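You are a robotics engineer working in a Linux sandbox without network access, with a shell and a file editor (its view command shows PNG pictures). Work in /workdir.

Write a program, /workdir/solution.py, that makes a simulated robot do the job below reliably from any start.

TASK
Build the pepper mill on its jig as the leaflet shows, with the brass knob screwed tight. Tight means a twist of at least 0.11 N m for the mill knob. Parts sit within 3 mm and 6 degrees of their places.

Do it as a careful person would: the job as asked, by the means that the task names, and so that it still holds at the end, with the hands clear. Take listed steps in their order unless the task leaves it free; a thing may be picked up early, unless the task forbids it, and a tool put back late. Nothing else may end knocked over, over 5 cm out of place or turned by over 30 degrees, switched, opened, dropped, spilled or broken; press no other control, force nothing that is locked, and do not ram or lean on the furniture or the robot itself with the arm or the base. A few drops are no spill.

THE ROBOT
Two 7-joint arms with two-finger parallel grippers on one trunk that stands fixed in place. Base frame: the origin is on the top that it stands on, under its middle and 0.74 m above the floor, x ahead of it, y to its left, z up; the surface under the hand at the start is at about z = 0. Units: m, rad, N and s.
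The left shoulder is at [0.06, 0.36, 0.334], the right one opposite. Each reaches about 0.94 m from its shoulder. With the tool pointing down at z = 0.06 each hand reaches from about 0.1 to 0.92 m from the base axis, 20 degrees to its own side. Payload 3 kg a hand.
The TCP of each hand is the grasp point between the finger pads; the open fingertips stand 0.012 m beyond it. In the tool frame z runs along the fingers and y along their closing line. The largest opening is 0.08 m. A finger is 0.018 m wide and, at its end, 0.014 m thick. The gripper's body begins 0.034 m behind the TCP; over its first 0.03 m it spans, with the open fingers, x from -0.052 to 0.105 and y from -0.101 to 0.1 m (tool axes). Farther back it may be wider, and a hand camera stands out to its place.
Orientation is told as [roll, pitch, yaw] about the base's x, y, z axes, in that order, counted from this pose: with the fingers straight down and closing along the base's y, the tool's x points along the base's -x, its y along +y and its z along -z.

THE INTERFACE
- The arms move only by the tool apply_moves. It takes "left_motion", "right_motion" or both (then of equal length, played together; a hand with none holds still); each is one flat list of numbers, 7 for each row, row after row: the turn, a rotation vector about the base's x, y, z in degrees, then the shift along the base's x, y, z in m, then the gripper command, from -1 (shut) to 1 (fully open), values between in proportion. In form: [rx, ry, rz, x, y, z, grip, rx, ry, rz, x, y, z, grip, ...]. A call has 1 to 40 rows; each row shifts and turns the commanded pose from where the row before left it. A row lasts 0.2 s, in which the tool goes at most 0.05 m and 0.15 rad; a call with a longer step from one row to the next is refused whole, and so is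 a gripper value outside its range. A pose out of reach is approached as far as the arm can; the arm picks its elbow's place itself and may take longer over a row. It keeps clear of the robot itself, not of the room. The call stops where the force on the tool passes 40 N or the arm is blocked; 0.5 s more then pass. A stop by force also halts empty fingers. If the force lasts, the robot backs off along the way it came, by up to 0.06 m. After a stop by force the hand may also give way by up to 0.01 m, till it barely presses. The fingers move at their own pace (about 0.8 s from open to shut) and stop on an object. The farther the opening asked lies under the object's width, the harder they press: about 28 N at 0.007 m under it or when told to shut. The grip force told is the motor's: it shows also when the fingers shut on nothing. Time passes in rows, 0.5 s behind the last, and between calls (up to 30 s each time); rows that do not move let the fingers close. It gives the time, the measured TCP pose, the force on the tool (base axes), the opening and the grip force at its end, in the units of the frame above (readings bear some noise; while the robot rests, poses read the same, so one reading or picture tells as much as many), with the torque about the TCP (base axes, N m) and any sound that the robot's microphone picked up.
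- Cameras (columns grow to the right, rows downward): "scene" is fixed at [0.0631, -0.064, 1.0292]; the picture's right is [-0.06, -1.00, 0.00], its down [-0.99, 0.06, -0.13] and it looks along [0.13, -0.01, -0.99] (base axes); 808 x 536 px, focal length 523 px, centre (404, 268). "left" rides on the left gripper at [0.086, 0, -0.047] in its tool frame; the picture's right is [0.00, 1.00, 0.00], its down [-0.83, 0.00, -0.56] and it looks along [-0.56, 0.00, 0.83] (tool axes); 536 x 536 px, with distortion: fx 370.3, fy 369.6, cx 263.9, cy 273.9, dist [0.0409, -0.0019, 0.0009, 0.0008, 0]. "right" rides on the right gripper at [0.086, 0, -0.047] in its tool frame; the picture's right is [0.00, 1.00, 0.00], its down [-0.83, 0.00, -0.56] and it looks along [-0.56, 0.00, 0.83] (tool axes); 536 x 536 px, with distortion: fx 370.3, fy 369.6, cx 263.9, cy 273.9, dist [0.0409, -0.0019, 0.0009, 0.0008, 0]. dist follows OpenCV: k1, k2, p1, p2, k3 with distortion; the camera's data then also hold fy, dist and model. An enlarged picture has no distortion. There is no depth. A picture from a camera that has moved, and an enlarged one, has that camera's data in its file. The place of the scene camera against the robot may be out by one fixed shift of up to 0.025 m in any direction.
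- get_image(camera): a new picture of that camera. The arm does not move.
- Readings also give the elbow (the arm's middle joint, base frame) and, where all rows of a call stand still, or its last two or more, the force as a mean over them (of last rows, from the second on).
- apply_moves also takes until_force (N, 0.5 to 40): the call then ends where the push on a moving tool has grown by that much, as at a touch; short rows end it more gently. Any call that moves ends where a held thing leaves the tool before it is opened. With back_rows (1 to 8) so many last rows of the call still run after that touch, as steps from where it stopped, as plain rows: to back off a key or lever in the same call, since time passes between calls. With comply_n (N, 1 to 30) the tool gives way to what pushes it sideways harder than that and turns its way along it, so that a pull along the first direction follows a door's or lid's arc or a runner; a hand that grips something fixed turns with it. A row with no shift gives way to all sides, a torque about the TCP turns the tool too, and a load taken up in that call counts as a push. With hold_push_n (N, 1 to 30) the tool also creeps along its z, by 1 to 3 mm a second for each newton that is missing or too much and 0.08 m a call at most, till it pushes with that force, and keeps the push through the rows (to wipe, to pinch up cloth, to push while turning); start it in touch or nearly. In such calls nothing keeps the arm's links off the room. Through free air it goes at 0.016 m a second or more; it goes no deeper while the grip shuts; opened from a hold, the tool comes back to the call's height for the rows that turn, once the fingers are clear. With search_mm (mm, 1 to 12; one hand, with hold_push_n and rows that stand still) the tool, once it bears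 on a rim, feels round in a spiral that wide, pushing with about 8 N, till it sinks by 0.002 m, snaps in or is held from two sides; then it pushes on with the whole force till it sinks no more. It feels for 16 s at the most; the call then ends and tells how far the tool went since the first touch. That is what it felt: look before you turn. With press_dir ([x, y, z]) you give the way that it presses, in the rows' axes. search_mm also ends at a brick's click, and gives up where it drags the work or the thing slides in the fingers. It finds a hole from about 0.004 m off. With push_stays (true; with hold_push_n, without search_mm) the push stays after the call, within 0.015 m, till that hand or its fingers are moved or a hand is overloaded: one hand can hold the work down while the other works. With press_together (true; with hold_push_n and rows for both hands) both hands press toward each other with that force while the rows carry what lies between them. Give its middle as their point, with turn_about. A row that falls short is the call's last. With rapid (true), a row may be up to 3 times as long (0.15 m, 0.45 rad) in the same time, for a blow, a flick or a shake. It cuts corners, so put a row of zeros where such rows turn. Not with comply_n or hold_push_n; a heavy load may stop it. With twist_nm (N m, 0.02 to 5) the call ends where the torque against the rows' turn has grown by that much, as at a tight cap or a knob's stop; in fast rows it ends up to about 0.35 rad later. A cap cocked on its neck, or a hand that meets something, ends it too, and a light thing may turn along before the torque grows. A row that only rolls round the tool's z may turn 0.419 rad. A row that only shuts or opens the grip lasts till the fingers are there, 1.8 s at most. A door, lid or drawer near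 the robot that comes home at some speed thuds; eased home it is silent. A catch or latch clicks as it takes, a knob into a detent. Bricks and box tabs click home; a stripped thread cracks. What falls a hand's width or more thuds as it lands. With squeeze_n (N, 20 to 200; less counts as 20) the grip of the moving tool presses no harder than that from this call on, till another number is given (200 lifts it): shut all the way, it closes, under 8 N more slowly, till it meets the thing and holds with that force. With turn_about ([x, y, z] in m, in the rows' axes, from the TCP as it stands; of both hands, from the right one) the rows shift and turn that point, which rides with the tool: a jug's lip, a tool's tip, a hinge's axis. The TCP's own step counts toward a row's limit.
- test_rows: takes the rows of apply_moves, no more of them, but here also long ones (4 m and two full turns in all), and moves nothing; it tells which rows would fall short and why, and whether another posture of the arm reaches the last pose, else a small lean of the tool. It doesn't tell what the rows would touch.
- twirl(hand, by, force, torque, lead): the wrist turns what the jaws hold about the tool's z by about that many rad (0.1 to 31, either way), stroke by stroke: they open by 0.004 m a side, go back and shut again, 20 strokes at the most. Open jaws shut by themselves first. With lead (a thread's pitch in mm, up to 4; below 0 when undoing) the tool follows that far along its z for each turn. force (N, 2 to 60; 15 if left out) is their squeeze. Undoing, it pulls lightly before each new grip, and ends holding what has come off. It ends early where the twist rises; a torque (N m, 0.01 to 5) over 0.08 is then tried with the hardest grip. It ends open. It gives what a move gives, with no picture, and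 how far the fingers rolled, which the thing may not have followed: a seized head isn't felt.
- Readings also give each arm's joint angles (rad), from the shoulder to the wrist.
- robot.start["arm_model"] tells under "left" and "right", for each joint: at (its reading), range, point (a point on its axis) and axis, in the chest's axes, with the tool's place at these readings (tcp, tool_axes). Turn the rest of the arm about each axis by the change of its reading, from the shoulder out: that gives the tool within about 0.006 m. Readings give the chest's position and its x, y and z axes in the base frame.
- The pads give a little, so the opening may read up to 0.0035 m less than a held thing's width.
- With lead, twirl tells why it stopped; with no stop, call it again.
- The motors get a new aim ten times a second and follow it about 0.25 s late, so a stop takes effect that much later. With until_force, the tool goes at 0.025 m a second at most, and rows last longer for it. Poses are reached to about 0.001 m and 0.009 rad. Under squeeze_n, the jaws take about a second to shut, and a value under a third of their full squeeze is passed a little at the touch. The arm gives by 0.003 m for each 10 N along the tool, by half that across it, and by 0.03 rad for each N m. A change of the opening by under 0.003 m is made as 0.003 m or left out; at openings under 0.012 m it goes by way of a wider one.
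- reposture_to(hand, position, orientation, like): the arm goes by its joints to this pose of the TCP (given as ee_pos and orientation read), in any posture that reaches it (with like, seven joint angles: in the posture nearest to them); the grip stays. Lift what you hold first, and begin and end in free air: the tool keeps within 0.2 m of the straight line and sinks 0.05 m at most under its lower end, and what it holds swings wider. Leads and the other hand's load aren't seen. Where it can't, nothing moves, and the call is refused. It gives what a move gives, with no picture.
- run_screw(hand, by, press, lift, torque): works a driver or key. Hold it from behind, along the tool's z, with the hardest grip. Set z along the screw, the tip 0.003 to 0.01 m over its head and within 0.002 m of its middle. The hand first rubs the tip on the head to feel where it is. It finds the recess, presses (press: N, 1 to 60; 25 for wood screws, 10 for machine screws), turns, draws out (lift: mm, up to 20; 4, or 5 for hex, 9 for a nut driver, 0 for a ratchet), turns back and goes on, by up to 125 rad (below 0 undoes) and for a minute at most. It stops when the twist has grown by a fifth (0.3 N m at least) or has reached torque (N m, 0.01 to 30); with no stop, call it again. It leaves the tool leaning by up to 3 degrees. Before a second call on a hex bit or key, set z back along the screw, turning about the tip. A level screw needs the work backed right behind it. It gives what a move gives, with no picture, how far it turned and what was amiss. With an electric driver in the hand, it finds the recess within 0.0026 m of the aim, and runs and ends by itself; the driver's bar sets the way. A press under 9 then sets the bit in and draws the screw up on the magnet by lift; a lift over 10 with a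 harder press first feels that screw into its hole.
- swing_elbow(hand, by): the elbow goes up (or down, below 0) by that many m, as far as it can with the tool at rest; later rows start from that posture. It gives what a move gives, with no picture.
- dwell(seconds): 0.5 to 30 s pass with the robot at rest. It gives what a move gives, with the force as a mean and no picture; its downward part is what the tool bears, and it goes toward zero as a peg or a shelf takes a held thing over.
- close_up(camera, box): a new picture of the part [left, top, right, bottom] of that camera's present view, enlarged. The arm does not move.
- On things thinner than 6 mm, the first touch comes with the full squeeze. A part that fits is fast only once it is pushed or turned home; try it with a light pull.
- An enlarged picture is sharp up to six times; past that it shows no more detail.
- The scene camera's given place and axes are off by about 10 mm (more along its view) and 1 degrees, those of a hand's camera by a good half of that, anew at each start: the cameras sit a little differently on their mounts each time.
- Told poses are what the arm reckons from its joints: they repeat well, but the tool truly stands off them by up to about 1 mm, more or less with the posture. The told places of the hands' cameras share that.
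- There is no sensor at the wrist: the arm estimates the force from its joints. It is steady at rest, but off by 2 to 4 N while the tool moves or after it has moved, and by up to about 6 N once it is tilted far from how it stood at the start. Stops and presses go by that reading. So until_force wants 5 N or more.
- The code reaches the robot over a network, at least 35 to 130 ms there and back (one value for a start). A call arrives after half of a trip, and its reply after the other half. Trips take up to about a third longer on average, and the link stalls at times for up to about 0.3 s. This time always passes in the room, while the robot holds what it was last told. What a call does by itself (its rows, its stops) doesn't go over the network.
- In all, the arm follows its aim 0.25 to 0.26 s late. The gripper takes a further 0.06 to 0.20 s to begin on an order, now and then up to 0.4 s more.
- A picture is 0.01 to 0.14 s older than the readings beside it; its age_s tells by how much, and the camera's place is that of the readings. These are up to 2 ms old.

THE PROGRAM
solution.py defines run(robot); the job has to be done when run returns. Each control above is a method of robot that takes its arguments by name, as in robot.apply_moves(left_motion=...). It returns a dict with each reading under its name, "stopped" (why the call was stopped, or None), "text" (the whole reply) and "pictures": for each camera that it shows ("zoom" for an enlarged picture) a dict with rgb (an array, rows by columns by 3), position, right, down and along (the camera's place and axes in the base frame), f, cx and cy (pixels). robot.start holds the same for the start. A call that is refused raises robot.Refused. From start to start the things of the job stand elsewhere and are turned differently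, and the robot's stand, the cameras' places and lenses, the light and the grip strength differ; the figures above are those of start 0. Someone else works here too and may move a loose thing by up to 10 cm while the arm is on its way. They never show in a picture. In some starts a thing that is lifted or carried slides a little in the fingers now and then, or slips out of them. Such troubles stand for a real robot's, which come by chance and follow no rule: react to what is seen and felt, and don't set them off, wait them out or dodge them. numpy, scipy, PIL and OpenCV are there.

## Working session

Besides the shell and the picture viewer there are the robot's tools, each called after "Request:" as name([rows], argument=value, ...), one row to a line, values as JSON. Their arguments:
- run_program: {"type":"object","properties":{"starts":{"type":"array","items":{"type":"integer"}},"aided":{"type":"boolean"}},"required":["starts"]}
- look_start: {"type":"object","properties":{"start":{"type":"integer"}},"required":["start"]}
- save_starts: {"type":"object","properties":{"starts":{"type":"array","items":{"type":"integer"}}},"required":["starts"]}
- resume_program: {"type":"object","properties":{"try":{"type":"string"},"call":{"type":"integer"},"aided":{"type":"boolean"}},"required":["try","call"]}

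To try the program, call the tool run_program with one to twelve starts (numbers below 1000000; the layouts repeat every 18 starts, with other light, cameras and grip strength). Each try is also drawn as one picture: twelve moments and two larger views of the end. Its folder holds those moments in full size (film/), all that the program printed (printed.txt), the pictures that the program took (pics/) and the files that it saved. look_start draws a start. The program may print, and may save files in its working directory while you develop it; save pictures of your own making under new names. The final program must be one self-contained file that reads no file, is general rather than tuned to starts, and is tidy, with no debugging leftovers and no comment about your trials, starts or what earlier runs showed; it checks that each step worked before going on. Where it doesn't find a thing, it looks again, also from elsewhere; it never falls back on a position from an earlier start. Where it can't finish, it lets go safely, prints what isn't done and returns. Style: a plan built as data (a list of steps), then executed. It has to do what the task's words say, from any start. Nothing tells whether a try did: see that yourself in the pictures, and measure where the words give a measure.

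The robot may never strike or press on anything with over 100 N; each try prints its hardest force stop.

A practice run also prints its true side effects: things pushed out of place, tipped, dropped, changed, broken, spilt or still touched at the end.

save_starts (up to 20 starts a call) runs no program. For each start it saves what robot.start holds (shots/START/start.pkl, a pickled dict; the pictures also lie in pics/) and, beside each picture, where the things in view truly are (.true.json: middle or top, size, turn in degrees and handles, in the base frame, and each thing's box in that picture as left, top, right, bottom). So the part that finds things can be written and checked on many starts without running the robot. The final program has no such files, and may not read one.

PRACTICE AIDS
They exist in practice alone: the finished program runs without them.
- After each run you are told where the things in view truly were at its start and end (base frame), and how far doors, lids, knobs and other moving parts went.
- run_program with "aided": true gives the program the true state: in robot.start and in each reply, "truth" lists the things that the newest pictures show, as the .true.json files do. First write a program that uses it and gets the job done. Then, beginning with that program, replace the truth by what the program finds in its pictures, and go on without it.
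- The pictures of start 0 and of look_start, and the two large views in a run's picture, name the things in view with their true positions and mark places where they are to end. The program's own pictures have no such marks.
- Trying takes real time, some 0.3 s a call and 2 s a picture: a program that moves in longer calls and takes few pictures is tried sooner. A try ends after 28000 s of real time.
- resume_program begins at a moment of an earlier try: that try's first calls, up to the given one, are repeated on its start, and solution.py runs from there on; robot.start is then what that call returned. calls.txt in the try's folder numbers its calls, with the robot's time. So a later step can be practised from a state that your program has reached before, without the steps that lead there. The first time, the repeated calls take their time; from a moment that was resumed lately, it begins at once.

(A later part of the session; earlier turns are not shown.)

```bash
cd /workdir; ls; ls src; wc -l src/*.py solution.py; ls runs | tail -30
```

```text
__pycache__
dev
pics
runs
shots
solution.py
src
start0
10_head.py
20_parts.py
30_view.py
40_kin.py
42_find.py
45_route.py
50_arm.py
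55_bench.py
60_job.py
70_plan.py
   151 src/10_head.py
   154 src/20_parts.py
   222 src/30_view.py
   198 src/40_kin.py
   152 src/42_find.py
   239 src/45_route.py
   211 src/50_arm.py
   132 src/55_bench.py
   412 src/60_job.py
    47 src/70_plan.py
  1918 solution.py
  3836 total
023_start122
023_start123
024_start124
025_start125
025_start126
025_start127
025_start128
025_start129
025_start130
025_start131
025_start132
025_start133
025_start134
025_start135
025_start136
026_start128
026_start129
026_start134
027_start137
027_start138
027_start139
027_start140
027_start141
027_start142
027_start143
027_start144
027_start145
027_start146
027_start147
027_start148
```

```bash
cd /workdir; sed -n 1,530p solution.py
```

```text
"""Builds the pepper mill on its jig, in the order of the leaflet.

The hand cameras are calibrated on the jig and find the parts by fitting their
shapes to the pictures. Every path is simulated against a model of the table
before it is driven. PLAN, at the end of the file, lists the steps.
Lengths are in m, angles in rad, forces in N.
"""
import itertools
from collections import defaultdict
from contextlib import suppress
from dataclasses import dataclass, field, replace
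from functools import cached_property

import cv2
import numpy as np
from scipy.optimize import least_squares
from scipy.spatial.transform import Rotation

UP = np.array([0.0, 0.0, 1.0])
FINGERS_DOWN = np.diag([-1.0, 1.0, -1.0])
QUARTER = np.pi / 2


class Trouble(Exception):
    """A step has gone wrong in a way that another attempt may mend."""


# ---------------------------------------------------------------- geometry

def norm(v):
    return np.linalg.norm(v, axis=-1)


def unit(v):
    return v / np.maximum(norm(v), 1e-12)[..., None]


def turn(rotvec):
    """The matrix of a rotation vector, or the matrices of several."""
    return Rotation.from_rotvec(rotvec).as_matrix()


def turn_between(start, end):
    """The rotation vector that takes one set of axes to another."""
    return Rotation.from_matrix(end @ np.swapaxes(start, -1, -2)).as_rotvec()


def about_z(angle):
    return turn(np.multiply.outer(angle, UP))


def tool_axes(yaw, lean=0.0):
    """Axes of a hand that points down; a positive lean raises its camera."""
    return about_z(yaw) @ turn(np.multiply.outer(lean, [0.0, 1.0, 0.0])) @ FINGERS_DOWN


def heading(v):
    return np.arctan2(v[..., 1], v[..., 0])


def wrap(angle, period=2 * np.pi):
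    return (angle + period / 2) % period - period / 2


def at_height(points, height):
    points = np.array(points, float)
    points[..., 2] = height
    return points


def lattice(steps):
    """The points of a grid from -1 to 1, with so many steps to either side along each axis."""
    return np.stack(np.meshgrid(*(np.arange(-n, n + 1) / n for n in steps)), -1).reshape(-1, len(steps))


def crossing(first, second):
    """Where two rays (origin, direction) come nearest to each other, and how far apart they are there."""
    (a, u), (b, v) = first, second
    s, t = np.linalg.lstsq(np.c_[u, -v], b - a, rcond=None)[0]
    return (a + s * u + b + t * v) / 2, norm(a + s * u - b - t * v)


def nearest_rotation(matrix):
    u, _, vt = np.linalg.svd(matrix)
    return u @ vt


def righting(axis):
    """The shortest rotation that brings an axis to point up."""
    side = np.cross(axis, UP)
    if norm(side) < 1e-9:
        return np.eye(3) if axis[2] > 0 else turn([np.pi, 0.0, 0.0])
    return turn(unit(side) * np.arctan2(norm(side), axis[2]))


@dataclass
class Pose:
    """An origin and three axes, which are the columns of R."""
    p: np.ndarray
    R: np.ndarray = field(default_factory=lambda: np.eye(3))

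    def __matmul__(self, other):
        return Pose(self.p + self.R @ other.p, self.R @ other.R)

    def inverse(self):
        return Pose(-self.R.T @ self.p, self.R.T)

    def out(self, points):
        return points @ self.R.T + self.p

    def into(self, points):
        return (points - self.p) @ self.R

    def shifted(self, by):
        return Pose(self.p + by, self.R)

    def changed(self, by, pivot):
        """Shifted by by[:3] and turned by by[3:] about a point."""
        rotation = turn(by[3:])
        return Pose(pivot + by[:3] + rotation @ (self.p - pivot), rotation @ self.R)

    def step_to(self, other):
        return np.r_[turn_between(self.R, other.R), other.p - self.p]

    def spun(self, angle):
        return Pose(self.p, self.R @ about_z(angle))

    def raised(self, by):
        return self.shifted(by * UP)

    @property
    def axis(self):
        return self.R[:, 2]

    @property
    def tilt(self):
        return np.arccos(np.clip(self.R[2, 2], -1, 1))

    @property
    def yaw(self):
        return heading((righting(self.axis) @ self.R)[:, 0])


def is_upright(pose):
    return pose.tilt < 0.15


def is_lying(pose):
    return abs(pose.axis[2]) < 0.98


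# -------------------------------------------------------------- the things

LEAN = np.radians(42)
BOARD_HEIGHT, BOSS_HEIGHT, SHOULDER_HEIGHT, TIP_HEIGHT = 0.012, 0.03, 0.1615, 0.1765


class Shape:
    """A solid made by sweeping a profile round the z axis, in a circle or a square.

    The outside and the bore are lists of (height, radius) in mm from the bottom
    up. The outside is square up to a height, and may be longer along y there.
    Where it is round, its radius is scaled by the factors of a pattern of ridges.
    """
    SIDES = 48

    def __init__(self, outside, bore=(), square_to=-1.0, square_bore=False, stretch=1.0, ridges=(1.0,)):
        self.outside = np.array(outside, float) / 1000
        self.bore = np.array(bore or [(outside[0][0], 0.01), (outside[-1][0], 0.01)], float) / 1000
        self.square_to, self.square_bore, self.stretch = square_to / 1000, square_bore, stretch
        self.height = self.outside[-1, 0]
        angles = np.arange(self.SIDES) * 2 * np.pi / self.SIDES
        circle = np.c_[np.cos(angles), np.sin(angles)]
        square = circle / np.abs(circle).max(1, keepdims=True)
        ridged, self.core = circle * np.resize(ridges, self.SIDES)[:, None], min(ridges)
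        rings = [(z, r * (square * [1, stretch] if z <= self.square_to else ridged)) for z, r in self.outside]
        rings += [(z, r * (square if square_bore else circle)) for z, r in self.bore[::-1]]
        self.corners = grid = np.array([np.c_[xy, np.full(self.SIDES, z)] for z, xy in rings])
        self.radius = norm(grid[..., :2]).max()
        onward, around = np.roll(grid, -1, 0), np.roll(grid, -1, 1)
        faces = unit(np.cross(around - onward, np.roll(around, -1, 0) - grid))
        self.edges = np.stack([np.vstack([grid, grid]), np.vstack([around, onward])], 2).reshape(-1, 2, 3)
        beside = np.vstack([np.roll(faces, 1, 0), np.roll(faces, 1, 1)])
        self.faces = np.stack([np.vstack([faces, faces]), beside], 2).reshape(-1, 2, 3)
        self.sharp = (self.faces[:, 0] * self.faces[:, 1]).sum(1) < np.cos(np.radians(40))

    def radius_at(self, height):
        return np.interp(height, *self.outside.T)

    def contains(self, points, skin=0.0002):
        x, y, z = np.abs(points[..., 0]), np.abs(points[..., 1]), points[..., 2]
        out = np.where(z <= self.square_to, np.maximum(x, y / self.stretch), np.hypot(x, y) / self.core)
        inner = np.maximum(x, y) if self.square_bore else np.hypot(x, y)
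        solid = (z > self.outside[0, 0] + skin) & (z < self.height - skin)
        for level in (z - skin, z + skin):
            solid &= out < self.radius_at(level) - skin
            solid &= inner > np.interp(level, *self.bore.T, left=-1, right=-1) + skin
        return solid


@dataclass(frozen=True, eq=False)
class Thing:
    name: str
    shape: Shape
    colour: tuple       # ranges of its log(red / blue) and its log brightness, less those of the table
    seat: float = 0.0   # how high its bottom is in the finished mill
    grips: tuple = ()   # (lean, height of the TCP over its bottom), the best first
    hold: float = 0.0   # how far from its bottom it is taken to be stood up after a fall
    rests: tuple = ()   # the tilts, in degrees, at which it can lie on the table
    keyed: bool = False

    @property
    def height(self):
        return self.shape.height

    @property
    def radius(self):
        return self.shape.radius

    @property
    def spins(self):
        """The turns about its axis that are tried for it."""
        return np.arange(6 * round(self.shape.stretch) if self.keyed else 1) * np.pi / 12

    @property
    def has_ends(self):
        """Whether its two ends differ and it can stand on either."""
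        return 180 in self.rests

    @property
    def safe_tilt(self):
        """A tilt from which it surely settles upright."""
        return 0.7 * np.arctan2(self.shape.outside[0, 1], self.height / 2)

    @property
    def size(self):
        return np.hypot(self.height, 2 * self.radius)

    def middle(self, pose):
        return pose.out(self.height / 2 * UP)

    def hull(self, pose):
        return pose.out(self.shape.corners[:len(self.shape.outside), ::3].reshape(-1, 3))

    def ground(self, pose):
        """The height of what it rests on: the table, or the board of the jig."""
        return BOARD_HEIGHT * (self.hull(pose)[:, 2].min() > 0.008)

    def reversed(self, pose):
        """Its pose when turned end for end."""
        tilt, yaw = np.pi - pose.tilt, heading(-pose.axis)
        tilt = min(np.radians((0, *self.rests)), key=lambda rest: abs(rest - tilt))
        return self.resting(tilt, yaw).shifted(at_height(self.middle(pose), self.ground(pose)))

    def resting(self, tilt, yaw):
        """Its pose on the table at a tilt toward a heading, with its middle over the origin."""
        pose = Pose(np.zeros(3), about_z(yaw) @ turn([0.0, tilt, 0.0]))
        return pose.shifted(-at_height(self.middle(pose), self.hull(pose)[:, 2].min() if tilt else 0))


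STEEL, DARK_STEEL, BRASS = ((0, 0.45), (-0.5, 1.5)), ((0, 0.35), (-1.2, -0.2)), ((0.9, 3), (-1, 1))
BEECH, WALNUT = ((0.5, 1.2), (-0.25, 0.6)), ((0.25, 0.8), (-1.2, -0.3))
THREADED_END = [(145.51, 2.68), (158, 2.68), (159.3, 2.3), (160.3, 1.35), (160.7, 0.02)]

JIG = Thing("jig", Shape([(0, 59.8), (11.5, 59.8), (12, 18.8), (30, 18.8)],
                         [(16.4, 0.01), (16.4, 7.4), (30, 7.5)], square_to=11.5, square_bore=True), BEECH, keyed=True)
HOLDER = Thing("shaft's holder", Shape([(0, 20), (20, 20)], [(6, 0.01), (6, 7.5), (20, 7.5)],
                                       square_to=20, square_bore=True, stretch=1.875), BEECH, keyed=True)
SHAFT = Thing("mill shaft", Shape([(0.15, 6.9), (13.7, 6.9), (14, 6.6), (14, 2.95), (145.5, 2.95), *THREADED_END],
                                  square_to=145.5),
              STEEL, seat=0.016, grips=((0, 0.136),), hold=0.12, rests=(91.7, 99, 82), keyed=True)
CONE = Thing("grinding cone", Shape([(0, 12), (9, 12), (18, 7.5)], [(0, 3.35), (18, 3.35)],
                                    square_bore=True, ridges=(0.955, 1, 1)),
             STEEL, seat=0.03, grips=((LEAN, 0.017),), hold=0.013, rests=(90, 116, 180), keyed=True)
RING = Thing("grinding ring", Shape([(0, 19), (16.8, 19), (18, 17.8)], [(0, 12.9), (9, 12.9), (18, 8.75)]),
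             DARK_STEEL, seat=0.03, grips=((LEAN, 0.0175),), hold=0.014, rests=(90, 180))
SPRING = Thing("spring", Shape([(2, 6.2), (13, 6.2)], [(2, 5.3), (13, 5.3)]),
               DARK_STEEL, seat=0.048, grips=((LEAN, 0.017),), hold=0.014, rests=(90,))
BUSH = Thing("guide bush", Shape([(0, 13), (8.5, 13), (9.5, 12)], [(0, 4.75), (9.5, 4.75)]),
             BRASS, seat=0.062, grips=((LEAN, 0.0167),), hold=0.013, rests=(90, 180))
FOOT = Thing("mill foot",
             Shape([(0, 27.7), (1.3, 28.8), (12, 28.8), (26, 26.6), (30, 27.1), (39, 25.5), (52, 25.3),
                    (52, 18.8), (59, 18.8), (60, 17.8)],
                   [(0, 20.7), (1.3, 19.5), (36.5, 19.5), (36.5, 13.9), (60, 13.9)]),
             WALNUT, seat=0.012, grips=((LEAN, 0.051),), hold=0.042, rests=(95, 180))
BODY = Thing("mill body",
             Shape([(0, 25.5), (8.7, 25.5), (19.8, 22), (29.5, 20.5), (37.8, 20.9), (48.3, 22.3), (57, 24.9),
                    (60, 25.4)],
                   [(0, 19.5), (8.7, 19.5), (8.7, 13.9), (60, 13.9)]),
             BEECH, seat=0.064, grips=((LEAN, 0.052),), hold=0.036, rests=(90, 180))
HEAD = Thing("mill head",
             Shape([(0, 12.5), (1, 13.4), (7, 13.4), (7, 23.9), (13.5, 27.4), (26.5, 27.4), (35.4, 22.3), (38.5, 15.8)],
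                   [(0, 6.1), (1.8, 4.75), (38.5, 4.75)]),
             WALNUT, seat=0.117, grips=((LEAN, 0.021), (0, 0.028)), hold=0.026, rests=(30, 90, 180))
PLATE = Thing("drive plate", Shape([(0, 15), (7.7, 15), (8.5, 14.2)], [(0, 3.35), (8.5, 3.35)], square_bore=True),
              STEEL, seat=0.1555, grips=((LEAN, 0.0167), (0, 0.014)), hold=0.013, rests=(90, 180), keyed=True)
KNOB = Thing("mill knob", Shape([(0, 8.1), (3, 8.1), (5, 10.9), (15.5, 10.9), (16.5, 10.4), (19.8, 7), (20.5, 5)]),
             BRASS, seat=0.1645, grips=((0, 0.0145),), hold=0.014, rests=(90, 180))
PARTS = (SHAFT, CONE, RING, SPRING, BUSH, FOOT, BODY, HEAD, PLATE, KNOB)

BOSS = Thing("jig's boss", Shape([(12, 18.8), (30, 18.8)]), STEEL)
ROD = Thing("shaft's rod", Shape([(15, 2.95), (145.5, 2.95), *THREADED_END], square_to=145.5), STEEL, keyed=True)
FINGER = Thing("finger", Shape([(0, 7), (60, 7)], square_to=60, stretch=1.3), DARK_STEEL)


# ---------------------------------------------------------------- pictures

def camera_pose(picture):
    axes = np.array([picture["right"], picture["down"], picture["along"]]).T
    return Pose(np.array(picture["position"]), nearest_rotation(axes))


def sample(image, pixels):
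    pixels = np.ascontiguousarray(pixels, np.float32)
    return cv2.remap(image, pixels, None, cv2.INTER_LINEAR, borderMode=cv2.BORDER_CONSTANT)


class View:
    """A picture without distortion from a camera that rides on a tool."""
    DIRECTIONS = 12

    def __init__(self, picture, tool, mount):
        self.rgb, self.tool, self.camera = picture["rgb"], tool, tool @ mount
        self.f, self.centre = picture["f"], np.array([picture["cx"], picture["cy"]])
        self.size = np.array(self.rgb.shape[1::-1])

    def project(self, points, camera=None):
        local = (camera or self.camera).into(points)
        return self.centre + self.f * local[..., :2] / np.maximum(local[..., 2:], 0.005)

    def on_level(self, pixels, height):
        rays = np.concatenate([(pixels - self.centre) / self.f, np.ones_like(pixels[..., :1])], -1)
        rays = rays @ self.camera.R.T
        return self.camera.p + rays * (height - self.camera.p[2]) / np.minimum(rays[..., 2:], -0.05)

    def shows(self, pixels):
        return ((pixels > 2) & (pixels < self.size - 3)).all(-1)

    def scale(self, point):
        """Pixels to the metre at a point."""
        return self.f / max(self.camera.into(point)[2], 0.005)

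    def cover(self, points):
        """The mask of the hull of some points."""
        mask = np.zeros(self.rgb.shape[:2], np.uint8)
        pixels = np.clip(self.project(points.reshape(-1, 3)), -9999, 9999)
        return cv2.fillConvexPoly(mask, cv2.convexHull(pixels.round().astype(np.int32)), 1) > 0

    @cached_property
    def slopes(self):
        """The gradients of the three colours along x and y, in units of the grain."""
        smooth = cv2.GaussianBlur(np.sqrt(self.rgb.astype(np.float32) + 4), (0, 0), 1.3)
        along = [cv2.Sobel(smooth, cv2.CV_32F, dx, 1 - dx) for dx in (1, 0)]
        grain = max(np.median(np.hypot(norm(along[0]), norm(along[1]))), 0.1)
        return [slope / grain for slope in along]

    @staticmethod
    def edginess(slope_x, slope_y, normal):
        """How steep a picture is along a normal, and how clear an edge that is, from 0 to 1."""
        square = ((slope_x * normal[..., :1] + slope_y * normal[..., 1:]) ** 2).sum(-1)
        whole = (slope_x ** 2 + slope_y ** 2).sum(-1) + 1e-6
        return np.sqrt(square), square / (square + 12) * (square / whole) ** 3

    @cached_property
    def edge_maps(self):
        angles = np.arange(self.DIRECTIONS) * np.pi / self.DIRECTIONS
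        normals = np.c_[np.cos(angles), np.sin(angles)].astype(np.float32)
        return np.dstack([self.edginess(*self.slopes, normal)[1] for normal in normals])

    def outline(self, shape, pose, hiders=(), count=320):
        """Points of a shape that should lie on edges of the picture, and the edges' normals."""
        eye = pose.into(self.camera.p)
        facing = np.einsum("nfa,na->nf", shape.faces, eye - shape.edges.mean(1)) > 0
        edges = shape.edges[(facing[:, 0] != facing[:, 1]) | (shape.sharp & facing.any(1))]
        ends = self.project(pose.out(edges))
        run = ends[:, 1] - ends[:, 0]
        length = np.cumsum(norm(run) * self.shows(ends).any(1) + 1e-9)
        along = (np.arange(count) + 0.5) / count * length[-1]
        index = np.searchsorted(length, along)
        left = (length[index] - along) / (norm(run[index]) + 1e-9)
        points = edges[index, 1] + left[:, None] * (edges[index, 0] - edges[index, 1])
        placed = pose.out(points)
        steps = np.r_[0.0006, 0.0012, np.arange(0.002, 0.07, 0.0015), np.arange(0.07, 0.17, 0.004)]
        rays = placed[:, None] + unit(self.camera.p - placed)[:, None] * steps[:, None]
        seen = self.shows(self.project(placed)) & (placed[:, 2] > -0.002)
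        seen &= ~shape.contains(pose.into(rays)).any(1)
        for hider, place in hiders:
            seen &= ~hider.shape.contains(place.into(rays)).any(1)
        return points[seen], unit(run[index][seen] @ [[0, -1], [1, 0]])

    def edges_near(self, pixels, normals, reach):
        """The clearest edge near each pixel along its normal, and how clear it is."""
        offsets = np.arange(-reach - 1, reach + 1.01, 0.5)
        line = pixels[:, None] + offsets[:, None] * normals[:, None]
        steep, clear = self.edginess(*(sample(s, line) for s in self.slopes), normals[:, None])
        before, here, after = steep[:, :-2], steep[:, 1:-1], steep[:, 2:]
        merit = ((here >= before) & (here > after)) * clear[:, 1:-1]
        best = (merit * here ** 0.25 * np.exp(-0.5 * (offsets[1:-1] / reach) ** 2)).argmax(1)
        at = np.arange(len(pixels)), best
        bend = np.minimum(before[at] - 2 * here[at] + after[at], -1e-6)
        offset = offsets[1:-1][best] + 0.25 * np.clip((before[at] - after[at]) / bend, -2, 2)
        return pixels + offset[:, None] * normals, merit[at]


# ------------------------------------------------------- fitting the shapes

def freedom(shift=(0, 0, 0), rotation=(0, 0, 0), axes=np.eye(3)):
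    """The ways in which a pose may be off, one in each row, at their full length."""
    rows = np.diag(np.r_[shift, rotation]) @ np.kron(np.eye(2), axes.T)
    return rows[norm(rows) > 0]


@dataclass
class Match:
    """Points of a shape, and the edges in a view that belong to them."""
    view: View
    points: np.ndarray
    normals: np.ndarray
    pixels: np.ndarray
    weights: np.ndarray

    @classmethod
    def of(cls, view, shape, pose, hiders, reach):
        points, normals = view.outline(shape, pose, hiders)
        if len(points) < 12:
            return cls(view, points, normals, np.zeros_like(normals), np.zeros(len(points)))
        return cls(view, points, normals, *view.edges_near(view.project(pose.out(points)), normals, reach))

    def misses(self, pose, camera=None):
        return ((self.view.project(pose.out(self.points), camera) - self.pixels) * self.normals).sum(1)


@dataclass
class Fit:
    """The poses of a shape around a guess, each given by its shares of the freedom."""
    view: View
    shape: Shape
    guess: Pose
    free: np.ndarray
    hiders: list
    pivot: np.ndarray

    def pose(self, shares):
        return self.guess.changed(shares @ self.free, self.pivot)

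    def pixels(self, points, shares):
        changes = shares @ self.free
        turned = (self.guess.out(points) - self.pivot) @ np.swapaxes(turn(changes[:, 3:]), 1, 2)
        return self.view.project(turned + (self.pivot + changes[:, :3])[:, None])

    def search(self, middle, span, keep):
        """The shares whose outlines lie best on edges, from ever finer grids."""
        view = self.view
        points, normals = view.outline(self.shape, self.pose(middle), self.hiders, count=200)
        if len(points) < 12:
            return []
        nudged = self.pixels(points, middle + 0.01 * np.diag(span)) - self.pixels(points, middle[None])
        travel, spacing = 100 * np.percentile(norm(nudged), 80, axis=1), 2.5
        while np.prod(2 * np.ceil(travel / spacing) + 1) > 7000:
            spacing *= 1.1
        steps = np.ceil(travel / spacing)
        shares = np.clip(middle + span * lattice(steps), -1, 1)
        moved = self.pixels(points, shares)
        direction = np.round(heading(normals) / np.pi * view.DIRECTIONS).astype(int) % view.DIRECTIONS
        maps = cv2.dilate(view.edge_maps, np.ones((2 * int(spacing / 2) + 1,) * 2, np.uint8))
        x, y = np.moveaxis(np.clip(moved.round().astype(int), 0, view.size - 1), -1, 0)
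        shown = view.shows(moved)
        merit = (maps[y, x, direction] * shown).sum(1) / np.maximum(shown.sum(1), 0.7 * len(points))
        merit -= 0.02 * norm(shares)
        found, finer = [], spacing > 4 and steps.max() > 2
        for _ in range(keep):
            best = merit.argmax()
            found += self.search(shares[best], span * np.minimum(1.3 / steps, 1), 1) if finer else [shares[best]]
            merit[norm(moved - moved[best]).mean(1) < 1.5 * spacing] = -1
        return found

    def refine(self, shares):
        """Draws a pose onto the edges; gives it and the share of its outline that edges bear out."""
        snug = max(1.5, 0.0003 * self.view.scale(self.pivot))
        for reach in (snug + 2.5, snug, snug):
            match = Match.of(self.view, self.shape, self.pose(shares), self.hiders, reach)

            def misses(trial):
                return np.r_[match.misses(self.pose(trial)) * match.weights * 3 / reach, trial]

            shares = least_squares(misses, 0.999 * shares, bounds=(-1, 1), loss="cauchy", max_nfev=10).x
        borne = match.weights * np.exp(-(match.misses(self.pose(shares)) / snug) ** 2)
        return self.pose(shares), borne.sum() / max(len(borne), 60)


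def locate(view, thing, guess, free, hiders=(), keep=3, pivot=None):
    """The best fit of a thing within the freedom around a guess, and its support."""
    fit = Fit(view, thing.shape, guess, free, hiders, thing.middle(guess) if pivot is None else pivot)
    starts = fit.search(np.zeros(len(free)), np.ones(len(free)), keep)
    return max(map(fit.refine, starts), key=support_of, default=(guess, 0.0))


def support_of(found):
    return found[1]


def locate_nearest(view, thing, guess, freedoms, hiders, pivot):
    """The fit within the first of ever wider freedoms, unless a wider one gives a clearly better fit."""
    fits = [locate(view, thing, guess, free, hiders, pivot=pivot) for free in freedoms]
    return fits[np.argmax([support - 0.08 * rank for rank, (_, support) in enumerate(fits)])]


def likeliest(view, thing, fits, hiders):
    """Of rival fits, the one that accounts for the greatest length of edges; in doubt, an upright one."""
    outlines = [view.project(pose.out(view.outline(thing.shape, pose, hiders)[0])) for pose, _ in fits]
    lengths = np.array([len(line) > 1 and len(line) * np.median(norm(np.diff(line, axis=0))) for line in outlines])
    return fits[np.argmax([(support - 0.3) * length + 0.02 * lengths.max() * is_upright(pose)
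                           for (pose, support), length in zip(fits, lengths)])]


def adjust_mount(matches, jig, told):
    """The camera's pose on its tool and the jig's pose that agree best with views of the jig."""
    def poses(x):
        return told @ Pose(x[:3], turn(x[3:6])), Pose(at_height(jig.p, 0) + x[6:9], about_z(x[9]) @ jig.R)

    def misses(x):
        mount, place = poses(x)
        seen = [match.misses(place, match.view.tool @ mount) * match.weights
                / (0.00015 * match.view.scale(place.p) * np.sqrt(len(match.weights))) for match in matches]
        return np.concatenate(seen + [x / ([0.01] * 3 + [0.015] * 3 + [0.1, 0.1, 0.001, 1])])

    return poses(least_squares(misses, np.zeros(10), loss="soft_l1", x_scale="jac").x)
# ------------------------------------------------- the robot and its room

# Balls that cover the right arm: link, place from the shoulder with all joints
```

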